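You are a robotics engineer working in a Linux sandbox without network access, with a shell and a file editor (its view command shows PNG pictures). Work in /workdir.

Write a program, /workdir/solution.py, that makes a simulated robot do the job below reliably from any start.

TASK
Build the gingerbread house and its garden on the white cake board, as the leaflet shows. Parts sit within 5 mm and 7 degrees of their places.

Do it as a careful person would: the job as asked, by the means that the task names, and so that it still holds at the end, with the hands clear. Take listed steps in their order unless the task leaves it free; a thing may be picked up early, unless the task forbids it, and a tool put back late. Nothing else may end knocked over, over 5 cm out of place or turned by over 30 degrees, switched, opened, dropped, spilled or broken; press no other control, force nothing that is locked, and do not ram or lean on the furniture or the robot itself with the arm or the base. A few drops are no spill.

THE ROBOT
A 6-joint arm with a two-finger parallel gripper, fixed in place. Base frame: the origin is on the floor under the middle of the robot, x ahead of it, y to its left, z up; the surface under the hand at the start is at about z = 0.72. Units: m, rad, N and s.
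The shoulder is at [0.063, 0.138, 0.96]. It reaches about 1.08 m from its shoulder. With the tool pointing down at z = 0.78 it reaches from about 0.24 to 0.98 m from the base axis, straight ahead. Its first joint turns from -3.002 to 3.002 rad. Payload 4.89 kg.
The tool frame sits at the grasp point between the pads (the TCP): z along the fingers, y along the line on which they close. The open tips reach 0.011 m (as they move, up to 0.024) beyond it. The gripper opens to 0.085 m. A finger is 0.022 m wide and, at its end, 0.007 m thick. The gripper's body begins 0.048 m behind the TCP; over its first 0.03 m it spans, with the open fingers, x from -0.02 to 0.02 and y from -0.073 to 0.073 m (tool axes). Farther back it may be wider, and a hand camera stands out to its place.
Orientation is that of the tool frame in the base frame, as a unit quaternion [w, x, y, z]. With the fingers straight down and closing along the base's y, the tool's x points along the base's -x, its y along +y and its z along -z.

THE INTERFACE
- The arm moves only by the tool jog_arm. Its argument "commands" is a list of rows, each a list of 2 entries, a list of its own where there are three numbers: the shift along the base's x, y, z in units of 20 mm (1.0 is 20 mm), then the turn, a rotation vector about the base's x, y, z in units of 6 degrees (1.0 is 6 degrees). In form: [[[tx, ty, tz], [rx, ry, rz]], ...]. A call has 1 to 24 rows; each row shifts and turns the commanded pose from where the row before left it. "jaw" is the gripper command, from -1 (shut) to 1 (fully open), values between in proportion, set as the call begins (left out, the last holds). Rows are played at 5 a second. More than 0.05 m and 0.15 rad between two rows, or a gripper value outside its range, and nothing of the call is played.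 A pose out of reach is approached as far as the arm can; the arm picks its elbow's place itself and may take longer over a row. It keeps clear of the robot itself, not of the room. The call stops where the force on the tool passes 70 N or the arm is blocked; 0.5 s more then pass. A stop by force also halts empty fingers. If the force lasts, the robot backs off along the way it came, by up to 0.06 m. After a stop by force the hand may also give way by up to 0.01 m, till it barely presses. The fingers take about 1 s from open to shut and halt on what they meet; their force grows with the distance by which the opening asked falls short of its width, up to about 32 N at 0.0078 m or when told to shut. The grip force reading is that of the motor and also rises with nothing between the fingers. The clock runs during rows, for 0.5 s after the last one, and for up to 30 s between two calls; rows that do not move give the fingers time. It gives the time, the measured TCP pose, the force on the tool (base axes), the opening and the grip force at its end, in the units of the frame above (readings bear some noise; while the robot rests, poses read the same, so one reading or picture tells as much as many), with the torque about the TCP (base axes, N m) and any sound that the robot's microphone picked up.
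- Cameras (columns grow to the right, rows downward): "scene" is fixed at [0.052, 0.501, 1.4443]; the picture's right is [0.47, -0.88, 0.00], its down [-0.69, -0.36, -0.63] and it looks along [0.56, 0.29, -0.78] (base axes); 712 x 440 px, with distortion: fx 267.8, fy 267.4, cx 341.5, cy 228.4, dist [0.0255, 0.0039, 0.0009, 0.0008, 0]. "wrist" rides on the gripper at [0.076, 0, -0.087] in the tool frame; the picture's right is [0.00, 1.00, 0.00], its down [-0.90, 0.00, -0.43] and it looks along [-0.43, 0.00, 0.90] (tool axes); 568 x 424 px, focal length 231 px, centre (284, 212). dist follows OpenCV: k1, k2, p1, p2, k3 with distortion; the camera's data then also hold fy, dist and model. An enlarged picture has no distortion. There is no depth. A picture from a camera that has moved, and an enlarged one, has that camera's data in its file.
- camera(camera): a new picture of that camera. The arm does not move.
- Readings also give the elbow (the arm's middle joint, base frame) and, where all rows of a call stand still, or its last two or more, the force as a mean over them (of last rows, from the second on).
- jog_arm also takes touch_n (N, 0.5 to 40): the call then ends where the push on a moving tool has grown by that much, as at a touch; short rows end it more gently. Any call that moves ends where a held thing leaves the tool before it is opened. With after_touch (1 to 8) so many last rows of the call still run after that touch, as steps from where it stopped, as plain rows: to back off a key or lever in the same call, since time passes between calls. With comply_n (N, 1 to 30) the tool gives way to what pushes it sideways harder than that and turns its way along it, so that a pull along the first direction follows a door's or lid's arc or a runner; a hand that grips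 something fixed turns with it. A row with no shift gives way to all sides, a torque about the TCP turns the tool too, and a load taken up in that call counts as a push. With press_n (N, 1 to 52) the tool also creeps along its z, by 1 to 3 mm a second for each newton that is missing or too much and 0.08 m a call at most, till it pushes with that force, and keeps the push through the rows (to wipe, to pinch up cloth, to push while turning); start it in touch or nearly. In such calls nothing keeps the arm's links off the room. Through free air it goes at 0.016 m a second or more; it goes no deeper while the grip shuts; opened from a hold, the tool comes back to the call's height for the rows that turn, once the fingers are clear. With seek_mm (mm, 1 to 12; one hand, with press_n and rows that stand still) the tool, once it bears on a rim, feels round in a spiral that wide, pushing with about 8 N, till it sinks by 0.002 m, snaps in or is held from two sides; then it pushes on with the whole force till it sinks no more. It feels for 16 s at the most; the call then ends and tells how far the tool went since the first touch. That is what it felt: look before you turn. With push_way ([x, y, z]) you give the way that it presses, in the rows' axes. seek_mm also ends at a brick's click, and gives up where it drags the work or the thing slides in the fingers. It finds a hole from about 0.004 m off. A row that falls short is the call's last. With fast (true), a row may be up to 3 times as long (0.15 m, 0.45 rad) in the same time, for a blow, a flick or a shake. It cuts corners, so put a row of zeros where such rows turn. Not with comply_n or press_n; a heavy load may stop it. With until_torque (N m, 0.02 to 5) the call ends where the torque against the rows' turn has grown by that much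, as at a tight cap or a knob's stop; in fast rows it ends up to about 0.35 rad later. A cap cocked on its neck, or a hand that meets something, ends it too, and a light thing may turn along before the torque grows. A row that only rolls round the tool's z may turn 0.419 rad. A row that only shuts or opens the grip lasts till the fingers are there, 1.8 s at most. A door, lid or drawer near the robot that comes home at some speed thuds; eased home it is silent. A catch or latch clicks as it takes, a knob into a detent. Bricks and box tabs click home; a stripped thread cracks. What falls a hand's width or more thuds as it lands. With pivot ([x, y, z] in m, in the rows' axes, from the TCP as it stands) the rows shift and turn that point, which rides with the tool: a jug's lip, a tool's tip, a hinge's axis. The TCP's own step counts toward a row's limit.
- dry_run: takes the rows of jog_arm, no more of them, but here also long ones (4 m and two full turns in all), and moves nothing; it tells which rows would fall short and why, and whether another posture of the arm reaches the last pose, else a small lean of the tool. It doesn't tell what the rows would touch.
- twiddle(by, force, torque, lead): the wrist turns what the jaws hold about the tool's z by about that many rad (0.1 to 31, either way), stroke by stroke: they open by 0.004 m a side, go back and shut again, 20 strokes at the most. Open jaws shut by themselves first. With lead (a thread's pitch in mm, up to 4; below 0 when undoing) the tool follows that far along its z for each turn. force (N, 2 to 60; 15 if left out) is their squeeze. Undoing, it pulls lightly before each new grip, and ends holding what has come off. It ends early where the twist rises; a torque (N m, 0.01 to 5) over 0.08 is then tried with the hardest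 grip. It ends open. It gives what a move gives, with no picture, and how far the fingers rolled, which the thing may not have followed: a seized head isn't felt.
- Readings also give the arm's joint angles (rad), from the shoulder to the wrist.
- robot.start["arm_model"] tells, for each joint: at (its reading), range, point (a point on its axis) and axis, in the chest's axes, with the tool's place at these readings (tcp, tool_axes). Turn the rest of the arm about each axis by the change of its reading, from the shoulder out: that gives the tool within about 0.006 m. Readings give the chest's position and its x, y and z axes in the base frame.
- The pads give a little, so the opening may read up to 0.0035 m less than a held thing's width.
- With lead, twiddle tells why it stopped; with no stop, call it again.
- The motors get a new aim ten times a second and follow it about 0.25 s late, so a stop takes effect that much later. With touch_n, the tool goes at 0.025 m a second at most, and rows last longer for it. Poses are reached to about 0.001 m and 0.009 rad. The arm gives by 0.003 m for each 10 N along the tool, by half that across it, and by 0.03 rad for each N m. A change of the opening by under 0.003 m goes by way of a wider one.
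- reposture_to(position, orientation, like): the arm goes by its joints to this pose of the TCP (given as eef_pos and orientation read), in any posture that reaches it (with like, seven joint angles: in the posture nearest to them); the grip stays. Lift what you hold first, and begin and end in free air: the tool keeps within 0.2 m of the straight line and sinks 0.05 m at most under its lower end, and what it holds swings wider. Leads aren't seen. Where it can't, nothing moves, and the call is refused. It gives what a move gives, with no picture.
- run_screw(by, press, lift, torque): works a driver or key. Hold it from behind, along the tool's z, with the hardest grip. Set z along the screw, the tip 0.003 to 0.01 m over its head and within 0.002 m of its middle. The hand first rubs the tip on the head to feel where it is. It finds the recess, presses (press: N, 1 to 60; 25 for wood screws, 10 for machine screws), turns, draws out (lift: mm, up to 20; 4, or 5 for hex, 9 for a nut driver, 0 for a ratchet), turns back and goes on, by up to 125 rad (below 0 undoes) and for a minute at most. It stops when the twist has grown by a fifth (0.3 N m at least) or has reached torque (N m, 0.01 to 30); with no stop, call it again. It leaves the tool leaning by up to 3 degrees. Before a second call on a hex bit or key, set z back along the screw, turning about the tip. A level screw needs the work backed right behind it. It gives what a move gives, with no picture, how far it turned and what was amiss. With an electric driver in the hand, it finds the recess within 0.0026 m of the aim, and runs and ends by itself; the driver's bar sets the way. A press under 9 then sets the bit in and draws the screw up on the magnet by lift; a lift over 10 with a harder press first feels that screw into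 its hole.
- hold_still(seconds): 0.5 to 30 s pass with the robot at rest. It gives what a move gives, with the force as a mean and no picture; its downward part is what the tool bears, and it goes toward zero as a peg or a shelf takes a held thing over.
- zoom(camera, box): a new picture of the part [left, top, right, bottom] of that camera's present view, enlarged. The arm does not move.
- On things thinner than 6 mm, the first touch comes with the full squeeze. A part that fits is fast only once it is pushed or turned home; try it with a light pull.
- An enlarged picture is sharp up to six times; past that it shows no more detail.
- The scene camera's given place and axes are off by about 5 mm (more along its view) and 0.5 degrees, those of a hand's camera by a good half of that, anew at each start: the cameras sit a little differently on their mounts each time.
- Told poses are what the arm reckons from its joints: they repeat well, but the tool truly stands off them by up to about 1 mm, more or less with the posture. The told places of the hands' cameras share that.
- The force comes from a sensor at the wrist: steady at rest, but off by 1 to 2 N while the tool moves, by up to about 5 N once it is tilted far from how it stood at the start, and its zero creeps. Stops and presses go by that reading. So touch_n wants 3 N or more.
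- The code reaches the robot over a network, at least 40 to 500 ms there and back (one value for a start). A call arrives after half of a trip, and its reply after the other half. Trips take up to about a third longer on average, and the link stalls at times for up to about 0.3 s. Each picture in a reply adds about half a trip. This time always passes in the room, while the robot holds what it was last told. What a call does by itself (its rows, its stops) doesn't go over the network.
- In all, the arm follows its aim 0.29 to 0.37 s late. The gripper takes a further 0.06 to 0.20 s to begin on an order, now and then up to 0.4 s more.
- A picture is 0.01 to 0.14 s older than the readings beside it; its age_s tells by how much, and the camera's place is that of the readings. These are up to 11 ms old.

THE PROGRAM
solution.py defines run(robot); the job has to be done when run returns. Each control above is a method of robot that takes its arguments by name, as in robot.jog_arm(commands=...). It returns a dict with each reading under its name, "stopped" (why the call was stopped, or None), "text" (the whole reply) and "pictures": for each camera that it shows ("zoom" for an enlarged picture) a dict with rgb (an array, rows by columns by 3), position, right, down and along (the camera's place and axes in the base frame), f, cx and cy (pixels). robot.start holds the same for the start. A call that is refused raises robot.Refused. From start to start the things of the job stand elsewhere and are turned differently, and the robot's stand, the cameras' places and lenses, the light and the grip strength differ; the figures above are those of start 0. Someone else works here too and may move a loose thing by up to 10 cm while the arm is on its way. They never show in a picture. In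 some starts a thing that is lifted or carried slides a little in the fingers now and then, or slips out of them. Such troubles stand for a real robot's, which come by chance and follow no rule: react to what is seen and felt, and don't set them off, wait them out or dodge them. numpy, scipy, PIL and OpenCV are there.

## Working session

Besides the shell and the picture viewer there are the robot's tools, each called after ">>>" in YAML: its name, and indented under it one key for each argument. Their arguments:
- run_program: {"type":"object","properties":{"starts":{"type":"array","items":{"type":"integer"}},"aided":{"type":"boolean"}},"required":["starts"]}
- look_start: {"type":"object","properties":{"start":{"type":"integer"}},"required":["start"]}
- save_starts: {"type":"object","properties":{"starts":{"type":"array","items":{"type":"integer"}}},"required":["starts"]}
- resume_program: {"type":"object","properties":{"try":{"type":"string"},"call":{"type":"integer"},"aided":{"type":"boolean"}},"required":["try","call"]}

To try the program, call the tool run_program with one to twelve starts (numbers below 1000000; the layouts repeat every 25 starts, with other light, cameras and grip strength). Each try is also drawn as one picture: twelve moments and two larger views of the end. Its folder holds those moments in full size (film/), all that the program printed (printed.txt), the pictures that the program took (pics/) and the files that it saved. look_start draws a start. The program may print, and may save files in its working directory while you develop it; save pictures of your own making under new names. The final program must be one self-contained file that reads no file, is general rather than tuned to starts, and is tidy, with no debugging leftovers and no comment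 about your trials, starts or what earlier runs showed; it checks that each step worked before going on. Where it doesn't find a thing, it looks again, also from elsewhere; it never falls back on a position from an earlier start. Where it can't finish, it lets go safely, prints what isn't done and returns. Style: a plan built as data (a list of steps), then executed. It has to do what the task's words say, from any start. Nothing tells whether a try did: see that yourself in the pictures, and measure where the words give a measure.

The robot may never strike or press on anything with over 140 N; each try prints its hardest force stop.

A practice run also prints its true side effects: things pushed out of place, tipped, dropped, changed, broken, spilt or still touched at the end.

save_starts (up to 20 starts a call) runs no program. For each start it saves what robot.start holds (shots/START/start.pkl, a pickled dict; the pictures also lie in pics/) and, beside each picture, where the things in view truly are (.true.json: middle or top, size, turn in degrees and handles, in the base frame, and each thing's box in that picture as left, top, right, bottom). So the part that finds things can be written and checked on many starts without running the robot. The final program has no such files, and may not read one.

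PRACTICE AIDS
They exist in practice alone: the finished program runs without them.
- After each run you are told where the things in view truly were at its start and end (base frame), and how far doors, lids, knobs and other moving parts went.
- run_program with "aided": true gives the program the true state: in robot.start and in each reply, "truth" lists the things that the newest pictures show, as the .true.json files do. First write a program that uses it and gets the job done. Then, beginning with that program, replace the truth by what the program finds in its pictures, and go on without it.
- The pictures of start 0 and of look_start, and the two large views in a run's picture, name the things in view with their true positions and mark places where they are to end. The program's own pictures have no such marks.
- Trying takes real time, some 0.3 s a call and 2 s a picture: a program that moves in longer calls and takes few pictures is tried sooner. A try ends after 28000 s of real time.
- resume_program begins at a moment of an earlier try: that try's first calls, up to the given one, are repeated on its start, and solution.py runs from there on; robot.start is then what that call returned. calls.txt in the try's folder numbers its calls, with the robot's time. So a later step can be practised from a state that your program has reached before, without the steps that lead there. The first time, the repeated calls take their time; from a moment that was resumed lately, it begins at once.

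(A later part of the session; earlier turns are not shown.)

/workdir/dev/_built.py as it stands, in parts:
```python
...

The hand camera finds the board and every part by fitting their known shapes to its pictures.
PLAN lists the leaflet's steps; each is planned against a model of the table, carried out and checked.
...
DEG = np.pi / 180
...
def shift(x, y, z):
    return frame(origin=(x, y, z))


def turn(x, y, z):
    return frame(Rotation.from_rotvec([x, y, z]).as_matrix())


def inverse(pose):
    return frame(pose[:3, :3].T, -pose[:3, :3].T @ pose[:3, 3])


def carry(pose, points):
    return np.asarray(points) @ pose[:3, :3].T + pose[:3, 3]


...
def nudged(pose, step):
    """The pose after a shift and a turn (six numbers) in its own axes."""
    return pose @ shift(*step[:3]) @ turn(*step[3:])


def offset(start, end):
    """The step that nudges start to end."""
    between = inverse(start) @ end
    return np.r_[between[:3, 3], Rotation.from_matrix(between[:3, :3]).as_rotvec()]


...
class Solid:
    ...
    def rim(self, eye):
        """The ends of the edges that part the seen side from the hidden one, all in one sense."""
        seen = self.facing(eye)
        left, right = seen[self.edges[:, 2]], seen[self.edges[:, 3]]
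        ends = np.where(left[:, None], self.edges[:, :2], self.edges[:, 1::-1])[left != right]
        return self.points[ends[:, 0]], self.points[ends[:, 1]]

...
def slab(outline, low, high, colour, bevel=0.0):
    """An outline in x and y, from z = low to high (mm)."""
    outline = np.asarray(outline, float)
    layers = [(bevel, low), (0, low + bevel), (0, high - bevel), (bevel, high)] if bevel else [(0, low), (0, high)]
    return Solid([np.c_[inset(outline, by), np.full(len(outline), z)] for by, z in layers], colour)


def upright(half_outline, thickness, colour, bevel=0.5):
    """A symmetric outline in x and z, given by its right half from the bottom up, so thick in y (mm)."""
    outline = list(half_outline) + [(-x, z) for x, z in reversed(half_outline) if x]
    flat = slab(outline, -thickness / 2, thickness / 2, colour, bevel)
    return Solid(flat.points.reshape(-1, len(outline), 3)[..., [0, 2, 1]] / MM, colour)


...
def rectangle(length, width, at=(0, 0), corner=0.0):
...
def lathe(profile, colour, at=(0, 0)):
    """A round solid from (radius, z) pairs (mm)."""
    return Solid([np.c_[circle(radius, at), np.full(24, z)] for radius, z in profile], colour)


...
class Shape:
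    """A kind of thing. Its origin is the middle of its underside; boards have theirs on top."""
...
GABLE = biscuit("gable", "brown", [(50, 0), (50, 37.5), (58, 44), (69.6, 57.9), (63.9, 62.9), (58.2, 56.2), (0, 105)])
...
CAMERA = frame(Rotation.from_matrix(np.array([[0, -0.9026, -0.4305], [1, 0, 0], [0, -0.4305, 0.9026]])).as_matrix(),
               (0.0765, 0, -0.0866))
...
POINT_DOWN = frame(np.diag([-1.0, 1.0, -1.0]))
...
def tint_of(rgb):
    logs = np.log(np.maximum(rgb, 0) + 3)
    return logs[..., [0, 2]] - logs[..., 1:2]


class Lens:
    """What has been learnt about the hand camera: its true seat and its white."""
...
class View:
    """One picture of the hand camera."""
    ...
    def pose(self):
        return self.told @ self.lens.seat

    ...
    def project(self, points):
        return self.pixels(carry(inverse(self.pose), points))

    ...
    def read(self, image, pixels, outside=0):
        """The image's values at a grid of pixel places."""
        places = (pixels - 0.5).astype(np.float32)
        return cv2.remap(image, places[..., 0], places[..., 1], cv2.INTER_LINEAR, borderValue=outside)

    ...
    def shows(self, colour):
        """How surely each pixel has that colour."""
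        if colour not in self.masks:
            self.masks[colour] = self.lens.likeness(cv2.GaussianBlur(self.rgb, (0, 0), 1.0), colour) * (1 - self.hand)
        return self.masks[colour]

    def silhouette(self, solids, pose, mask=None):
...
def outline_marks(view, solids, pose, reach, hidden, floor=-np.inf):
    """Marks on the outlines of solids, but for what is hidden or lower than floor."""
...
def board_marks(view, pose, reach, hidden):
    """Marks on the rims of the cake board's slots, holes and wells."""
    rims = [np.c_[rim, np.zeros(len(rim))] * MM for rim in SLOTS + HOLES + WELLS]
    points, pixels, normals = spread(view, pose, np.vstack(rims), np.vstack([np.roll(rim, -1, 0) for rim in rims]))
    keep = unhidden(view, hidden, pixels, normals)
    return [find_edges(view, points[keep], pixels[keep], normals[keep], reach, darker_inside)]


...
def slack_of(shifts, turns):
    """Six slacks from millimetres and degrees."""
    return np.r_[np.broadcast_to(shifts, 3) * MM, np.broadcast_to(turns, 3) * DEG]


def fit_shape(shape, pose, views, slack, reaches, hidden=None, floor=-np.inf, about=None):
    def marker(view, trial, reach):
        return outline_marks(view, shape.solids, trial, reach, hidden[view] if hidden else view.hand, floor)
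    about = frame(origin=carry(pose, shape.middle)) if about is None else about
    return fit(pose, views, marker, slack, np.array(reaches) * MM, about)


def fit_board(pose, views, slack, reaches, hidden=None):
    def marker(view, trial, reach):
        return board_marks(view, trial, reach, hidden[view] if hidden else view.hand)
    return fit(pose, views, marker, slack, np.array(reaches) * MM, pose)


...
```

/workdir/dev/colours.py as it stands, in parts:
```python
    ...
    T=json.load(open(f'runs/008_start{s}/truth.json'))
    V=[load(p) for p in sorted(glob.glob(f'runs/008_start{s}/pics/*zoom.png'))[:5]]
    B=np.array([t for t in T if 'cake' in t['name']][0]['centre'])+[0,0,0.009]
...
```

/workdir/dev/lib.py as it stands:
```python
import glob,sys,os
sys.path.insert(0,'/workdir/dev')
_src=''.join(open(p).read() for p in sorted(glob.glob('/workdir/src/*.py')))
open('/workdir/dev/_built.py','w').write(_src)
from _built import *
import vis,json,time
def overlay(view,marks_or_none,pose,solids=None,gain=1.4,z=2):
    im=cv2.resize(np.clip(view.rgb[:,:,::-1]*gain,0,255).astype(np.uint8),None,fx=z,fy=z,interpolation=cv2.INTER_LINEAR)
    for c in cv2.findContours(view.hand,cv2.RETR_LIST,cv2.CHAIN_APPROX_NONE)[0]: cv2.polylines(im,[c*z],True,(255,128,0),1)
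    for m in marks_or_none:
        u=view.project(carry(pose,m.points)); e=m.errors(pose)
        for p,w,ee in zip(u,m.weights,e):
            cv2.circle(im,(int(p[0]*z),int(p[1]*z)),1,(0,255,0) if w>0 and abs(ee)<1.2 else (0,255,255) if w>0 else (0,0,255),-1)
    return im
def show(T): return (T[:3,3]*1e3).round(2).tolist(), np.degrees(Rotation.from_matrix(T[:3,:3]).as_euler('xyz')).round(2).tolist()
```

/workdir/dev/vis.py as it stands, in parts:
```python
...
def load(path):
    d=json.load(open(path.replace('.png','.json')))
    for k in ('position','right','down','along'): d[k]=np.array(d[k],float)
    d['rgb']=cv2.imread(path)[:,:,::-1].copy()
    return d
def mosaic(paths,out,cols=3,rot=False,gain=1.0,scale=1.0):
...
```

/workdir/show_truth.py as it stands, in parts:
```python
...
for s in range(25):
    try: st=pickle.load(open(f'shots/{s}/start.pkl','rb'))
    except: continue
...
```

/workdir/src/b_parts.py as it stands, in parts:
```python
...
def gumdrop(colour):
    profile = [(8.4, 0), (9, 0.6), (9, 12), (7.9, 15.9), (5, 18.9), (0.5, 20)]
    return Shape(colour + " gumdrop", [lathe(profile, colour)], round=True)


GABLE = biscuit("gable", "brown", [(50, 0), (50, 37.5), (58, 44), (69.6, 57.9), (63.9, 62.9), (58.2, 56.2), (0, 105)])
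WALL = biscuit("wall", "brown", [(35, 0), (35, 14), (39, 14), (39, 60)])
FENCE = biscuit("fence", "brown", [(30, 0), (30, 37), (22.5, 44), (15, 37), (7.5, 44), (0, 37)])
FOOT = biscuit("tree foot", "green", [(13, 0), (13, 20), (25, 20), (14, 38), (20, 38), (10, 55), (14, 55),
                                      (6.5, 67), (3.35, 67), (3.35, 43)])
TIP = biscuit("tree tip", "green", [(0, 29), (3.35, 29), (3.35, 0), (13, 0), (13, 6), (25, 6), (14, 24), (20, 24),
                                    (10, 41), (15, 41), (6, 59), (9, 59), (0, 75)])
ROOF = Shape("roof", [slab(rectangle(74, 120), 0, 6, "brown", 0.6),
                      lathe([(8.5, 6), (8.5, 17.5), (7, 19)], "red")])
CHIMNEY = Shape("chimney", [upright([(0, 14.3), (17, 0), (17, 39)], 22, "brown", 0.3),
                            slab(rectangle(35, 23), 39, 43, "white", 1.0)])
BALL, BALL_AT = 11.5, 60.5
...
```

```bash
cd /workdir; cat runs/013_start0/log.txt | tr -d ',' | grep -v "^chest\|^elbow\|^joint" | cut -c1-250
```

```text
   ask 12 open 11.5 F 0.0 [ 0.2 -0.3 -0.1] []
   ask 4 open 6.1 F 9.0 [-0.7 -0.4  0.5] []
 aim [0.0 0.0 4.0] got [-0.3 0.3 4.2 0.1 4.5 2.0] F [-0.0 0.1 -0.2] now -0.2  
 aim [0.0 0.0 1.0] got [-0.4 0.2 1.0 0.1 4.5 2.0] F [-0.1 0.3 -0.2] now -0.2  
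 aim [0.0 0.0 0.0] got [-0.2 -0.1 0.1 0.1 4.5 2.0] F [-0.1 -0.1 0.2] now 0.1  
 aim [0.0 0.0 -1.0] got [0.1 -0.1 -0.0 -1.0 0.2 2.0] F [-0.2 -0.1 2.6] now 2.6  
 aim [0.0 0.0 -2.0] got [-0.0 -0.1 -0.2 -1.4 2.1 2.0] F [-0.2 -0.1 5.1] now 5.0  
 aim [0.0 0.0 -3.0] got [0.0 0.0 -0.2 -1.4 2.1 2.0] F [-0.7 -0.3 7.5] now 7.4  
 aim [0.0 0.0 -3.0] got [0.1 0.1 -0.2 -1.4 2.1 2.0] F [-0.6 -0.3 7.5] now 7.7  
 aim [0.0 0.0 8.0] got [-0.5 -0.2 7.9 0.1 4.5 2.0] F [0.5 0.2 -0.5] now -0.8  
 aim [0.0 0.0 4.0] got [-0.5 -0.2 4.0 0.1 4.5 2.0] F [0.2 0.2 -0.2] now -0.4  
 aim [0.0 0.0 -3.0] got [-0.5 0.6 -0.3 0.1 4.5 2.0] F [-0.6 -0.5 5.9] now 6.5  
 aim [0.0 0.0 8.0] got [-0.6 -0.1 7.5 0.1 4.5 2.0] F [0.1 0.0 -0.2] now -0.2  
 aim [0.0 0.0 4.0] got [-0.8 -0.1 4.5 0.1 4.5 2.0] F [-0.2 0.6 -0.1] now 0.1  
pressed held [1.34 -0.39 0.64 -3.67 -4.25 -2.07] 1.0
touch aim [-0.8 -0.1 -0.1] got [-0.8 -0.1 -0.1 0.1 4.5 2.0] F [-0.1 0.4 0.4] now 0.4 stopped in row 7: the force on the tool changed by as much as was asked; the commanded pose now lies on the row's line as far along as the tool got 
rest aim [-0.8 -0.1 -0.1] got [-0.8 -0.1 -0.1 0.1 4.5 2.0] F [0.0 0.3 0.4] now 0.3  
 aim [0.0 0.0 8.0] got [0.1 -0.0 7.7 0.8 -7.6 1.9] F [0.3 0.3 0.0] now 0.1  
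 aim [0.0 0.0 4.0] got [0.3 -0.1 3.7 0.8 -7.6 1.9] F [0.3 0.5 -0.1] now -0.2  
touched held [1.35 -0.39 0.68 -3.74 -4.42 -1.92] 1.0
over aim [0.0 0.0 5.0] got [0.7 -0.5 4.9 -2.1 -3.9 0.5] F [0.0 0.4 -0.2] now -0.2  
slot aim [0.0 0.0 -2.5] got [0.7 -0.6 -2.1 -2.1 -3.9 0.5] F [0.4 -0.4 0.3] now 0.3  
slot aim [0.0 0.6 -2.5] got [0.5 0.9 -0.2 -2.1 -3.9 3.1] F [1.0 -0.4 5.4] now 5.6  
slot aim [-0.0 -0.6 -2.5] got [0.4 -1.5 -1.9 -2.1 -3.9 3.1] F [0.3 0.3 0.0] now -0.2  
slot aim [0.7 0.0 -2.5] got [0.6 -0.7 -2.7 -2.1 -3.9 0.5] F [-0.5 -0.3 0.3] now 0.1  
slot aim [-0.7 0.0 -2.5] got [0.1 -0.6 -2.7 -4.0 -4.6 0.5] F [0.2 -0.3 0.4] now 0.2  
slot aim [-0.0 1.2 -2.5] got [0.4 0.9 -0.3 -2.1 -3.9 3.1] F [0.0 0.1 4.9] now 4.8  
slot aim [0.0 -1.2 -2.5] got [0.4 -1.5 -2.5 -2.1 -3.9 3.1] F [-0.2 0.4 0.3] now 0.0  
 aim [-0.0 1.2 8.0] got [0.2 0.9 8.1 -2.1 -3.9 3.1] F [-0.2 0.2 -0.4] now -0.4  
 aim [-0.0 1.2 0.0] got [0.3 0.8 -0.4 -2.1 -3.9 3.1] F [-0.4 0.5 0.1] now 0.1  
seek aim [-0.2 -0.6 -13.6] got [-0.2 -0.6 -13.6 -2.1 -3.9 3.1] F [0.1 0.3 2.7] now 0.8 stopped in row 3: it sank and bears again or is held from two sides; the commanded pose is now the measured one 
['chest axes: [[1.0 0.0 0.0] [0.0 1.0 0.0] [0.0 0.0 1.0]]' 'stopped in row 3: it sank and bears again or is held from two sides; the commanded pose is now the measured one'] 82.5
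sought held [1.21 -0.38 0.91 -4.91 -2.4 -0.32] 1.0
   ask 14 open 14.1 F 0.0 [0.1 0.3 0.2] []
```

```bash
cd /workdir; cat > dev/dims.py <<'E'
from lib import *
lens=Lens(); lens.seat=nudged(np.eye(4),vis.H0)
z=sorted(glob.glob('runs/006_start0/pics/*zoom.png'))
V=[View(vis.load(p),lens,0.085) for p in z]
lens.white=tint_of(V[2].rgb[100:140,60:100].mean((0,1)))
def at(x,y,z,yaw): return shift(x,y,z)@turn(0,0,yaw*DEG)
def segdist(P,A,B):
    d=B-A; t=np.clip(((P[:,None]-A)*d).sum(2)/np.maximum((d*d).sum(1),1e-9),0,1)
    return np.linalg.norm(P[:,None]-A-t[...,None]*d,axis=2).min(1)
def refine(name,make,p0,T,vs,floor,free=(1,1,0,0,0,1)):
    p0=np.array(p0,float); p=p0.copy(); free=np.array(free,float)
    sh=Shape(name,make(p)); T=fit_shape(sh,T,vs,np.maximum(slack_of(3,3)*free,1e-6),(3,1.5,.7),floor=floor).pose
    for it in range(3):
        sol=make(p); M=[(v,k,m.found[m.weights>0.3]) for v in vs for k,m in enumerate(outline_marks(v,sol,T,6 if it<2 else 3,v.hand,floor))]
        def res(x):
            s=make(x[6:]); U=nudged(T,x[:6]*free*1e-3); r=[(x[6:]-p0)*0.5,x[:6]*0.01]
            for v,k,P in M:
                if len(P):
                    a,b=s[k].rim(carry(inverse(U),v.pose[:3,3])); r.append(segdist(P,v.project(carry(U,a)),v.project(carry(U,b))))
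            return np.concatenate(r)
        o=least_squares(res,np.r_[np.zeros(6),p],loss='cauchy',f_scale=0.5,diff_step=None,x_scale=1.0,max_nfev=25); p=o.x[6:]; T=nudged(T,o.x[:6]*free*1e-3)
    sh=Shape(name,make(p)); f=fit_shape(sh,T,vs,np.maximum(slack_of(3,3)*free,1e-6),(.7,.4),floor=floor)
    print(name,p.round(1).tolist(),'share',round(f.share,2),f.count,'med',np.median(o.fun[len(p)+6:]).round(2),show(T)[0])
    ims.append(overlay(vs[0],outline_marks(vs[0],sh.solids,f.pose,5,vs[0].hand,floor),f.pose))
ims=[]; Z=.7288
refine('fence',lambda p:[upright([(p[0],0),(p[0],p[1]),(22.5,p[2]),(15,p[1]),(7.5,p[2]),(0,p[1])],6,'brown')],[30,37,44],at(.13,.615,Z,-45),V[18:20],.741)
refine('wall',lambda p:[upright([(p[0],0),(p[0],p[1]),(p[2],p[1]),(p[2],p[3])],6,'brown')],[35,14,39,60],at(.172,.665,Z,-45),V[20:22],.738)
refine('gable',lambda p:[upright([(p[0],0),(p[0],p[1]),*p[2:10].reshape(-1,2),(0,p[10])],6,'brown')],[50,37.5,58,44,69.6,57.9,63.9,62.9,58.2,56.2,105],at(.235,.709,Z,-45),V[22:24],.741)
refine('foot',lambda p:[upright([(p[0],0),(p[0],p[1]),(p[2],p[1]),(p[3],p[4]),(p[5],p[4]),(p[6],p[7]),(p[8],p[7]),(p[9],p[10]),(p[11],p[10]),(p[11],p[12])],6,'green')],[13,20,25,14,38,20,10,55,14,6.5,67,3.35,43],at(.333,.609,Z,-45),V[24:26],.741)
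refine('tip',lambda p:[upright([(0,p[0]),(p[1],p[0]),(p[1],0),(13,0),(13,p[2]),(p[3],p[2]),(p[4],p[5]),(p[6],p[5]),(p[7],p[8]),(p[9],p[8]),(p[10],p[11]),(p[12],p[11]),(0,p[13])],6,'green')],[29,3.35,6,25,14,24,20,10,41,15,6,59,9,75],at(.672,.365,Z,-45),V[26:28],.739)
refine('roof',lambda p:[slab(rectangle(p[0],p[1]),0,6,'brown',0.6),lathe([(p[2],6),(p[2],p[3]),(p[4],p[5])],'red')],[74,120,8.7,17.5,7,19],at(.622,.259,Z,-45),V[28:30],-1)
refine('chimney',lambda p:[upright([(0,p[0]),(p[1],0),(p[1],p[2])],p[3],'brown',0.3),slab(rectangle(p[4],p[5]),p[2],p[6],'white',p[7])],[14.3,17,39,22,35,23,43,1],at(.879,.298,.7198,143),V[32:34],-1)
refine('gum',lambda p:[lathe([(p[0],0),(p[1],p[2]),(p[1],p[3]),(p[4],15.9),(p[5],18.9),(0.5,p[6])],'red')],[8.4,9,.6,12,7.9,5,20],at(.959,.139,.7198,0),V[36:38],-1,(1,1,0,0,0,0))
vis.mosaic(ims,'pics/m.png',4,True,scale=0.42)
E
python3 dev/dims.py
```

```text
fence [29.9, 37.4, 44.3] share 1.0 192 med 0.31 [130.6, 615.68, 728.8]
wall [34.7, 14.5, 38.8, 61.2] share 1.0 288 med 0.11 [172.86, 664.68, 728.8]
gable [49.8, 38.9, 57.8, 45.5, 69.0, 58.9, 63.6, 63.7, 57.4, 57.2, 105.4] share 0.82 253 med 0.23 [235.27, 708.52, 728.8]
foot [13.0, 21.1, 24.5, 12.6, 39.0, 19.6, 9.6, 56.0, 13.2, 8.0, 67.2, 3.4, 43.6] share 0.92 245 med 0.21 [334.1, 609.58, 728.8]
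tip [29.3, 3.4, 6.0, 25.1, 12.7, 24.5, 19.7, 9.8, 41.4, 14.7, 5.8, 59.5, 8.7, 74.9] share 0.99 189 med 0.1 [672.71, 364.92, 728.8]
roof [73.9, 119.9, 9.0, 16.8, 7.5, 18.8] share 0.98 494 med 0.18 [622.98, 259.34, 728.8]
chimney [12.5, 16.8, 39.0, 22.2, 33.6, 22.2, 43.3, 0.5] share 0.95 323 med 0.26 [879.95, 298.29, 719.8]
gum [7.7, 8.9, 1.4, 12.5, 7.7, 6.2, 20.0] share 1.0 121 med 0.31 [959.31, 139.02, 719.8]
```

View /workdir/pics/m.png

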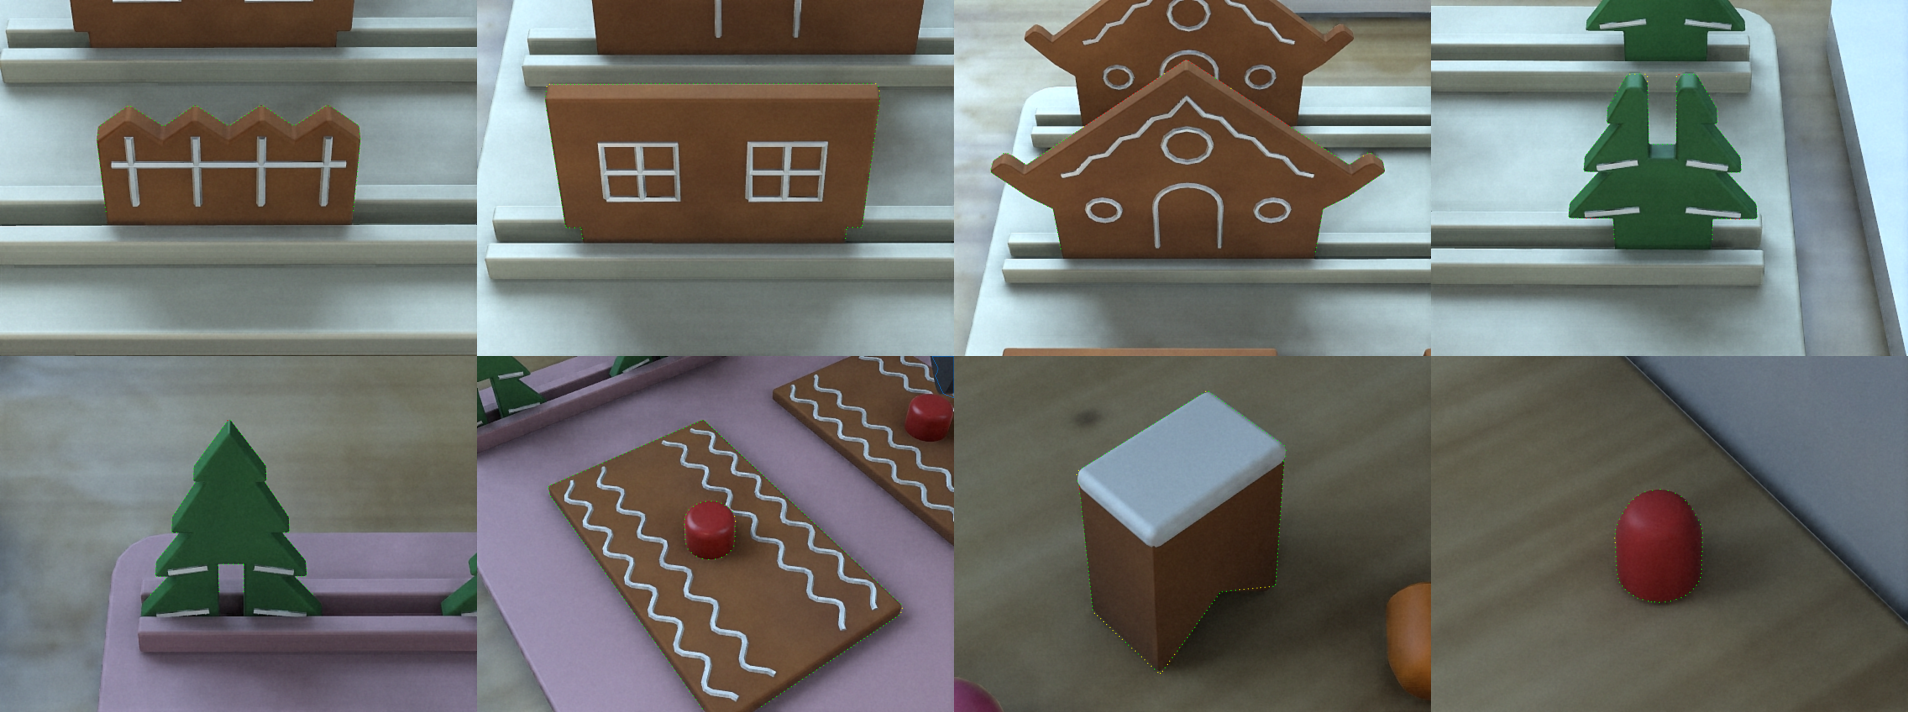

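```bash
cd /workdir; python3 - <<'E'
import re
p='src/b_parts.py'; s=open(p).read()
s=s.replace("profile = [(8.4, 0), (9, 0.6), (9, 12), (7.9, 15.9), (5, 18.9), (0.5, 20)]","profile = [(7.8, 0), (8.9, 1.3), (8.9, 12.5), (7.7, 15.9), (5.8, 18.7), (0.5, 20)]")
s=s.replace("[(50, 0), (50, 37.5), (58, 44), (69.6, 57.9), (63.9, 62.9), (58.2, 56.2), (0, 105)]","[(50, 0), (50, 38.2), (57.9, 44.8), (69.2, 58.3), (63.7, 63.1), (57.5, 56.7),\n                                    (0, 105)]")
s=s.replace("[(30, 0), (30, 37), (22.5, 44), (15, 37), (7.5, 44), (0, 37)]","[(30, 0), (30, 37.1), (22.5, 44), (15, 37.1), (7.5, 44), (0, 37.1)]")
s=s.replace("""[(13, 0), (13, 20), (25, 20), (14, 38), (20, 38), (10, 55), (14, 55),
                                      (6.5, 67), (3.35, 67), (3.35, 43)]""","""[(13, 0), (13, 20.5), (24.7, 20.5), (12.7, 38.5), (19.7, 38.5), (9.7, 55.5),
                                      (13.5, 55.5), (8, 67), (3.4, 67), (3.4, 43.2)]""")
s=s.replace("""[(0, 29), (3.35, 29), (3.35, 0), (13, 0), (13, 6), (25, 6), (14, 24), (20, 24),
                                    (10, 41), (15, 41), (6, 59), (9, 59), (0, 75)]""","""[(0, 29.3), (3.4, 29.3), (3.4, 0), (13, 0), (13, 6.2), (25, 6.2), (12.7, 24.5),
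                                    (19.7, 24.5), (9.8, 41.5), (14.7, 41.5), (5.8, 59.5), (8.7, 59.5), (0, 75)]""")
s=s.replace("lathe([(8.5, 6), (8.5, 17.5), (7, 19)], \"red\")","lathe([(9, 6), (9, 17), (7.5, 19)], \"red\")")
s=s.replace("""upright([(0, 14.3), (17, 0), (17, 39)], 22, "brown", 0.3),
                            slab(rectangle(35, 23), 39, 43, "white", 1.0)""","""upright([(0, 12.8), (16.9, 0), (16.9, 39)], 22.3, "brown", 0.3),
                            slab(rectangle(33.9, 22.4), 39, 43.2, "white", 0.6)""")
open(p,'w').write(s)
import sys; sys.path.insert(0,'dev')
import vis,glob,pickle,json,numpy as np
z=[]
for s in (26,28,31):
    z+=[f'runs/008_start{s}/pics/003_wrist.png']+[sorted(glob.glob(f'runs/008_start{s}/pics/*zoom.png'))[i] for i in (0,2,4)]
vis.mosaic(z,'pics/m.png',4,True,gain=1.2,scale=0.8)
for s in range(25):
    st=pickle.load(open(f'shots/{s}/start.pkl','rb')); p=st['pictures']['scene']; c=np.array(p['position']); a=np.array(p['along']); h=c+a*(0.72-c[2])/a[2]
    T=json.load(open(f'shots/{s}/pics/000_scene.true.json'))['things']+json.load(open(f'shots/{s}/pics/000_wrist.true.json'))['things']
    b=[t['centre'] for t in T if 'cake' in t['name']]
    az=lambda q:int(np.degrees(np.arctan2(q[1],q[0]-.06)))
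    print(s,'hint',az(h),round(np.hypot(*h[:2]),2),'board',(az(b[0]),round(np.hypot(*b[0][:2]),2)) if b else None,'eef',az(st['eef_pos']),end=' | ')
E
```

```text
0 hint 56 0.97 board (48, np.float64(0.68)) eef 13 | 1 hint 75 0.47 board (53, np.float64(0.66)) eef 95 | 2 hint 65 0.55 board (54, np.float64(0.63)) eef 26 | 3 hint 53 0.73 board (48, np.float64(0.75)) eef 60 | 4 hint 61 1.43 board (48, np.float64(0.75)) eef 90 | 5 hint 65 0.59 board (44, np.float64(0.6)) eef 70 | 6 hint 47 0.87 board (38, np.float64(0.69)) eef 70 | 7 hint 61 0.86 board (57, np.float64(0.7)) eef 58 | 8 hint 66 0.37 board (53, np.float64(0.78)) eef 101 | 9 hint 57 0.97 board (48, np.float64(0.57)) eef 27 | 10 hint 61 0.58 board (42, np.float64(0.58)) eef 67 | 11 hint 50 1.15 board (48, np.float64(0.76)) eef 39 | 12 hint 1 0.73 board (48, np.float64(0.63)) eef 64 | 13 hint 64 0.52 board (48, np.float64(0.71)) eef 84 | 14 hint 56 0.92 board (48, np.float64(0.67)) eef 39 | 15 hint 37 0.66 board (39, np.float64(0.67)) eef 92 | 16 hint 66 0.47 board (59, np.float64(0.57)) eef 105 | 17 hint 48 0.6 board (49, np.float64(0.62)) eef 33 | 18 hint 57 0.9 board (48, np.float64(0.63)) eef 68 | 19 hint 48 0.85 board (43, np.float64(0.56)) eef 48 | 20 hint 57 0.7 board (51, np.float64(0.63)) eef 32 | 21 hint 50 0.8 board (43, np.float64(0.72)) eef 44 | 22 hint 42 0.66 board (49, np.float64(0.59)) eef 11 | 23 hint 45 0.45 board (44, np.float64(0.68)) eef 90 | 24 hint 63 0.83 board (54, np.float64(0.65)) eef 29 | 
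```

View /workdir/pics/m.png

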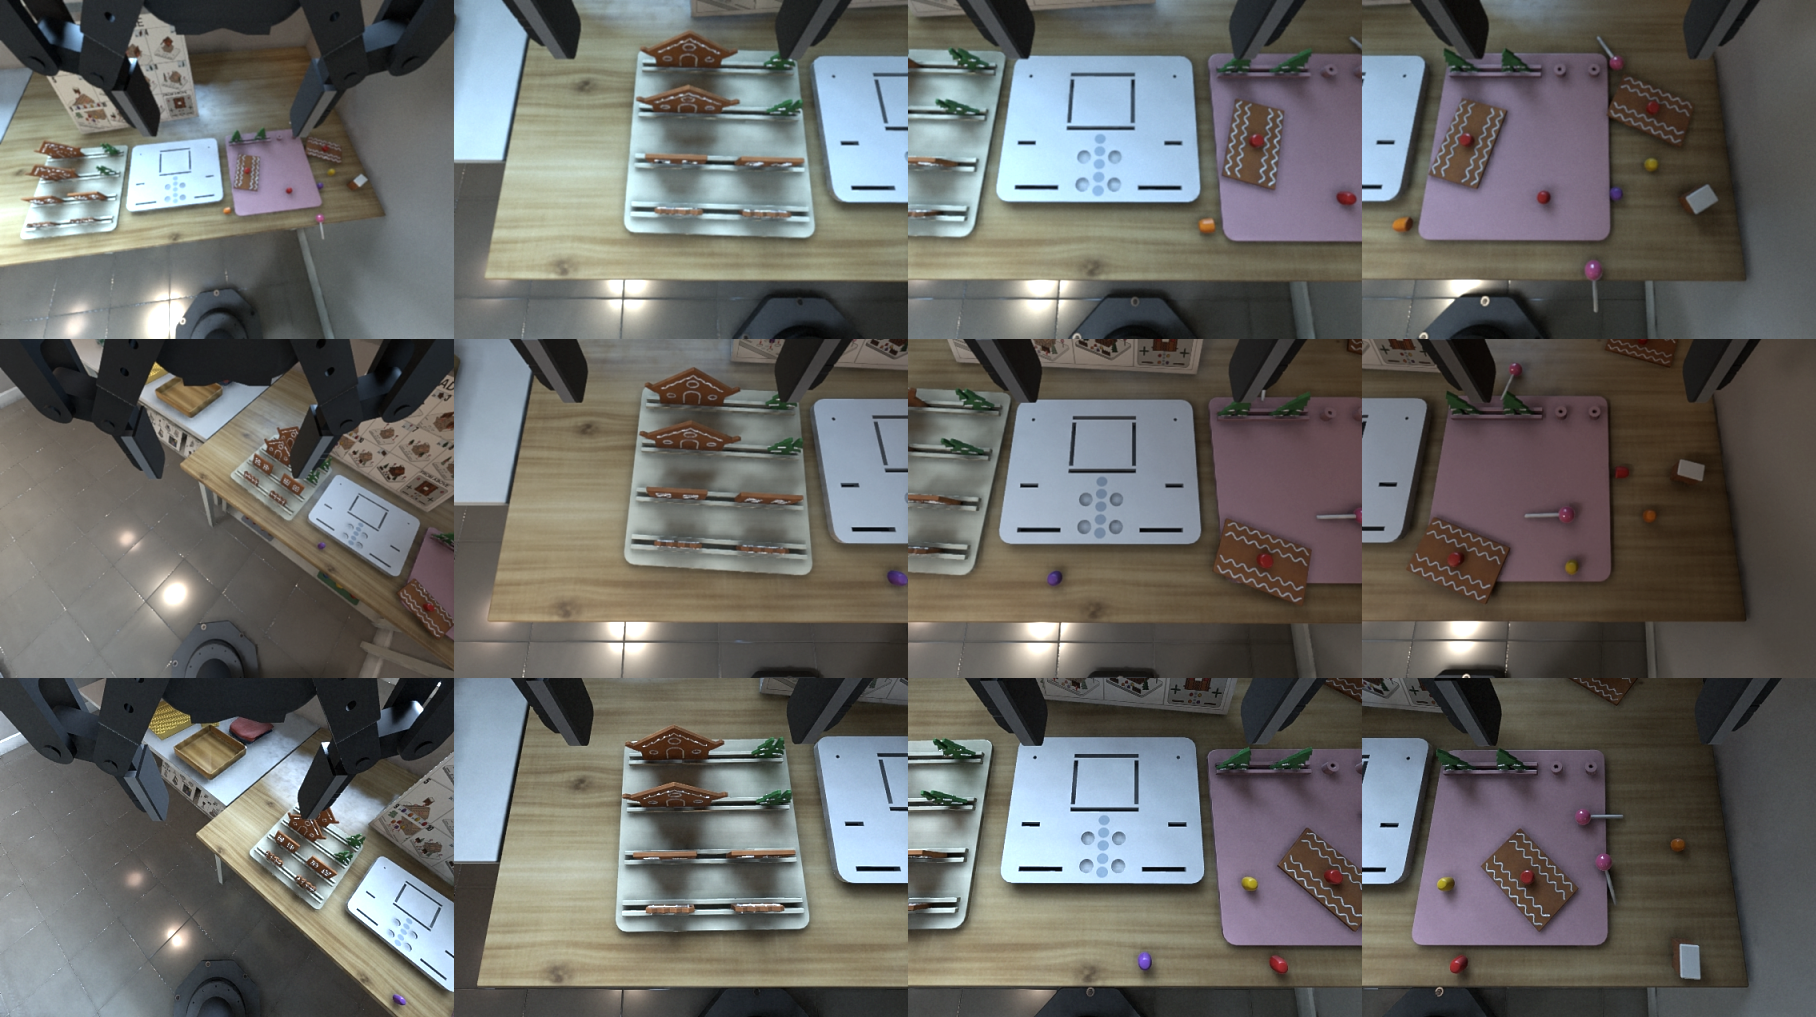

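```bash
cd /workdir; cat > dev/t2.py <<'E'
from lib import *
lens=Lens(); lens.seat=nudged(np.eye(4),vis.H0); lens.white=np.array([-0.22,0.2])
B0=shift(.4812,.47611,.73791)@turn(0,0,-42.54*DEG)
grasp=shift(0,0,0.105-0.04+0.024)@POINT_DOWN
ims=[]
for p in sorted(glob.glob('runs/012_start0/pics/*zoom.png'))[1:]+sorted(glob.glob('runs/013_start0/pics/*zoom.png')):
    v=View(vis.load(p),lens,0.006); T=v.told@inverse(CAMERA)
    g=fit_shape(GABLE,T@inverse(grasp),[v],slack_of((3,1,3),(1,4,1)),(3,1.5,.7,.4),about=T)
    hid=cv2.dilate(v.silhouette(GABLE.solids,g.pose,v.hand.copy()),np.ones((9,9)))
    f=fit_board(B0,[v],slack_of((2,2,1),(.2,.2,1)),(2,1,.4),{v:hid})
    print('board',(offset(B0,f.pose)*1e3).round(2),round(f.share,2),f.count,'held',(offset(inverse(grasp),inverse(T)@g.pose)*1e3).round(2),round(g.share,2),'rel',(offset(f.pose@shift(0,-.008,0),g.pose)*1e3).round(2))
    ims.append(overlay(v,board_marks(v,f.pose,3,hid)+outline_marks(v,GABLE.solids,g.pose,3,v.hand),g.pose))
vis.mosaic([ims[0],ims[-1]],'pics/m.png',2,True,scale=0.75)
E
python3 dev/t2.py
```

```text
board [-0.07 -0.29  0.08 -0.12  0.51 -0.08] 1.0 330 held [ 0.67 -0.37  0.23 -4.29 -0.27 -0.67] 1.0 rel [ 0.59  0.47 19.67 -3.06  1.3   3.79]
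board [ 0.07 -0.21  0.07  0.28  0.33 -0.59] 1.0 340 held [ 0.71 -0.43  0.2  -4.49 -0.82 -1.77] 0.99 rel [ 0.21  0.29  6.67 -3.73  0.92  2.62]
board [ 0.02 -0.35  0.06  0.58  0.21 -0.33] 1.0 348 held [ 0.68 -0.25  0.88 -1.59 -1.26 -1.34] 0.99 rel [  3.02  -1.1   12.38   1.08 -83.03   2.23]
board [ 0.27 -0.14 -0.08 -0.05  0.75 -0.61] 1.0 346 held [ 0.44 -0.28  0.92 -1.96  2.64 -1.31] 1.0 rel [  2.76   1.74  12.76   1.69 -79.91   2.36]
board [ 0.2  -0.36 -0.15  0.24  0.63 -0.43] 1.0 370 held [-1.19 -0.37  0.98 -4.71 36.37 -2.24] 1.0 rel [  2.38  -0.07 -13.58 -13.76 -44.41   0.58]
board [ 0.18 -0.15 -0.04  0.24 -0.15 -0.6 ] 1.0 338 held [ 0.34 -0.26  0.57 -1.71  5.   -1.27] 1.0 rel [ -1.34  28.32   4.36   0.82  13.96 303.61]
board [ 0.24 -0.32 -0.2   0.18 -0.03 -0.45] 1.0 338 held [ 0.52 -0.24  0.88 -1.6   1.82 -0.95] 1.0 rel [-2.2000e-01  2.8990e+01  3.9200e+00  4.3700e+00 -6.3000e-01  3.0391e+02]
board [ 0.16 -0.31 -0.13 -0.07  0.72 -0.32] 1.0 371 held [-0.02 -0.36  0.31 -4.77 10.93  0.15] 1.0 rel [ -0.95   0.24 -13.96  -1.76  11.37   5.16]
```

View /workdir/pics/m.png

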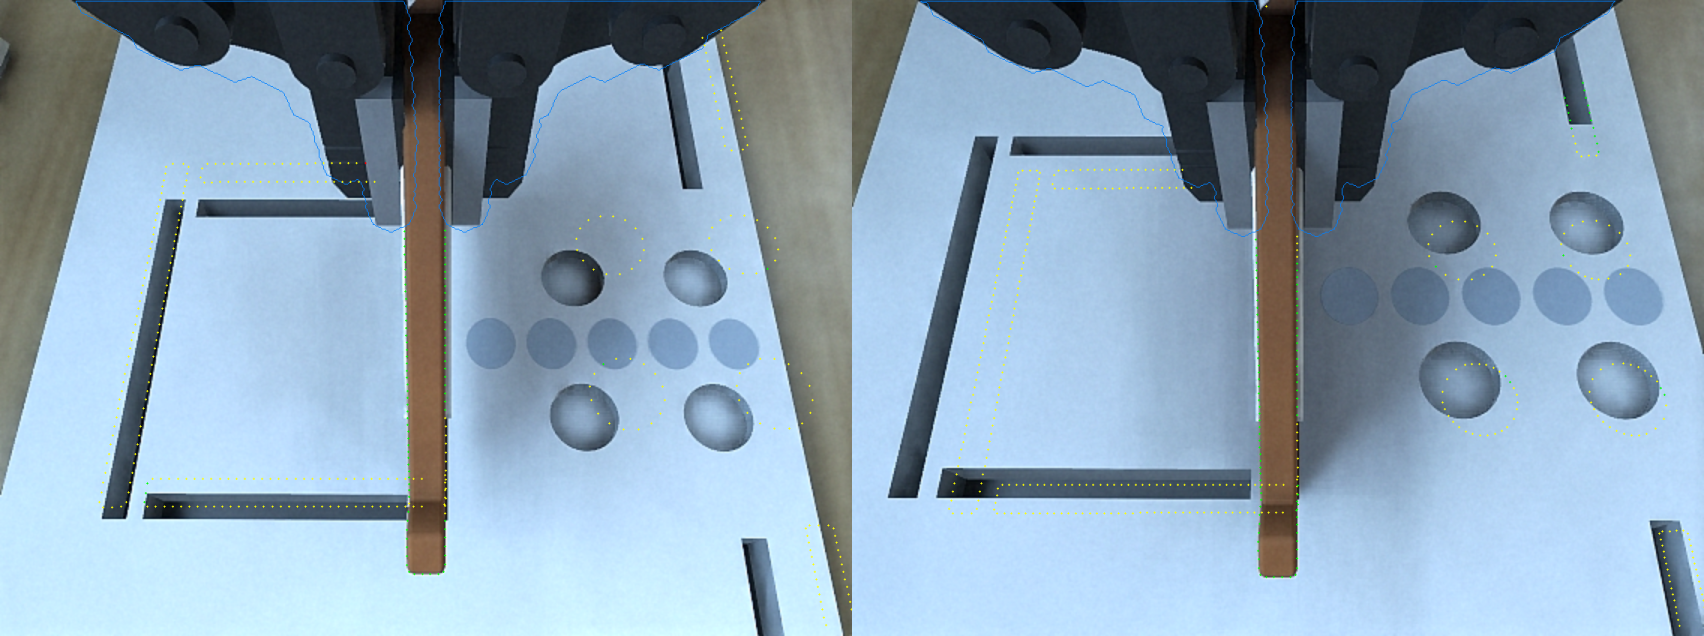

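```bash
cd /workdir; cat > dev/t3.py <<'E'
from lib import *
ims=[]
for s in range(25,34):
    T=json.load(open(f'runs/008_start{s}/truth.json')); b=[t for t in T if 'cake' in t['name']][0]
    B=shift(*b['centre'][:2],.738)@turn(0,0,b['yaw']*DEG); lens=Lens()
    V=[View(vis.load(p),lens,0.085) for p in sorted(glob.glob(f'runs/008_start{s}/pics/*zoom.png'))]
    P=carry(B,np.array([[x,y,0] for x in (-.09,.09) for y in (.01,.03,.05)]))
    lens.white=tint_of(np.median(V[2].read(V[2].rgb,V[2].project(P)[None])[0],0))
    v=V[4]; m=np.dstack([v.shows('pink')+v.shows('purple')+0.4*v.shows('mat'),v.shows('green')+v.shows('yellow')+0.5*v.shows('orange')+0.5*v.shows('brown'),v.shows('red')+v.shows('pink')+v.shows('yellow')+v.shows('orange')+0.5*v.shows('brown')])
    ims.append(np.clip(m*255,0,255).astype(np.uint8))
vis.mosaic(ims,'pics/m.png',3,True,scale=0.8)
E
python3 dev/t3.py
```

```text
(no output)
```

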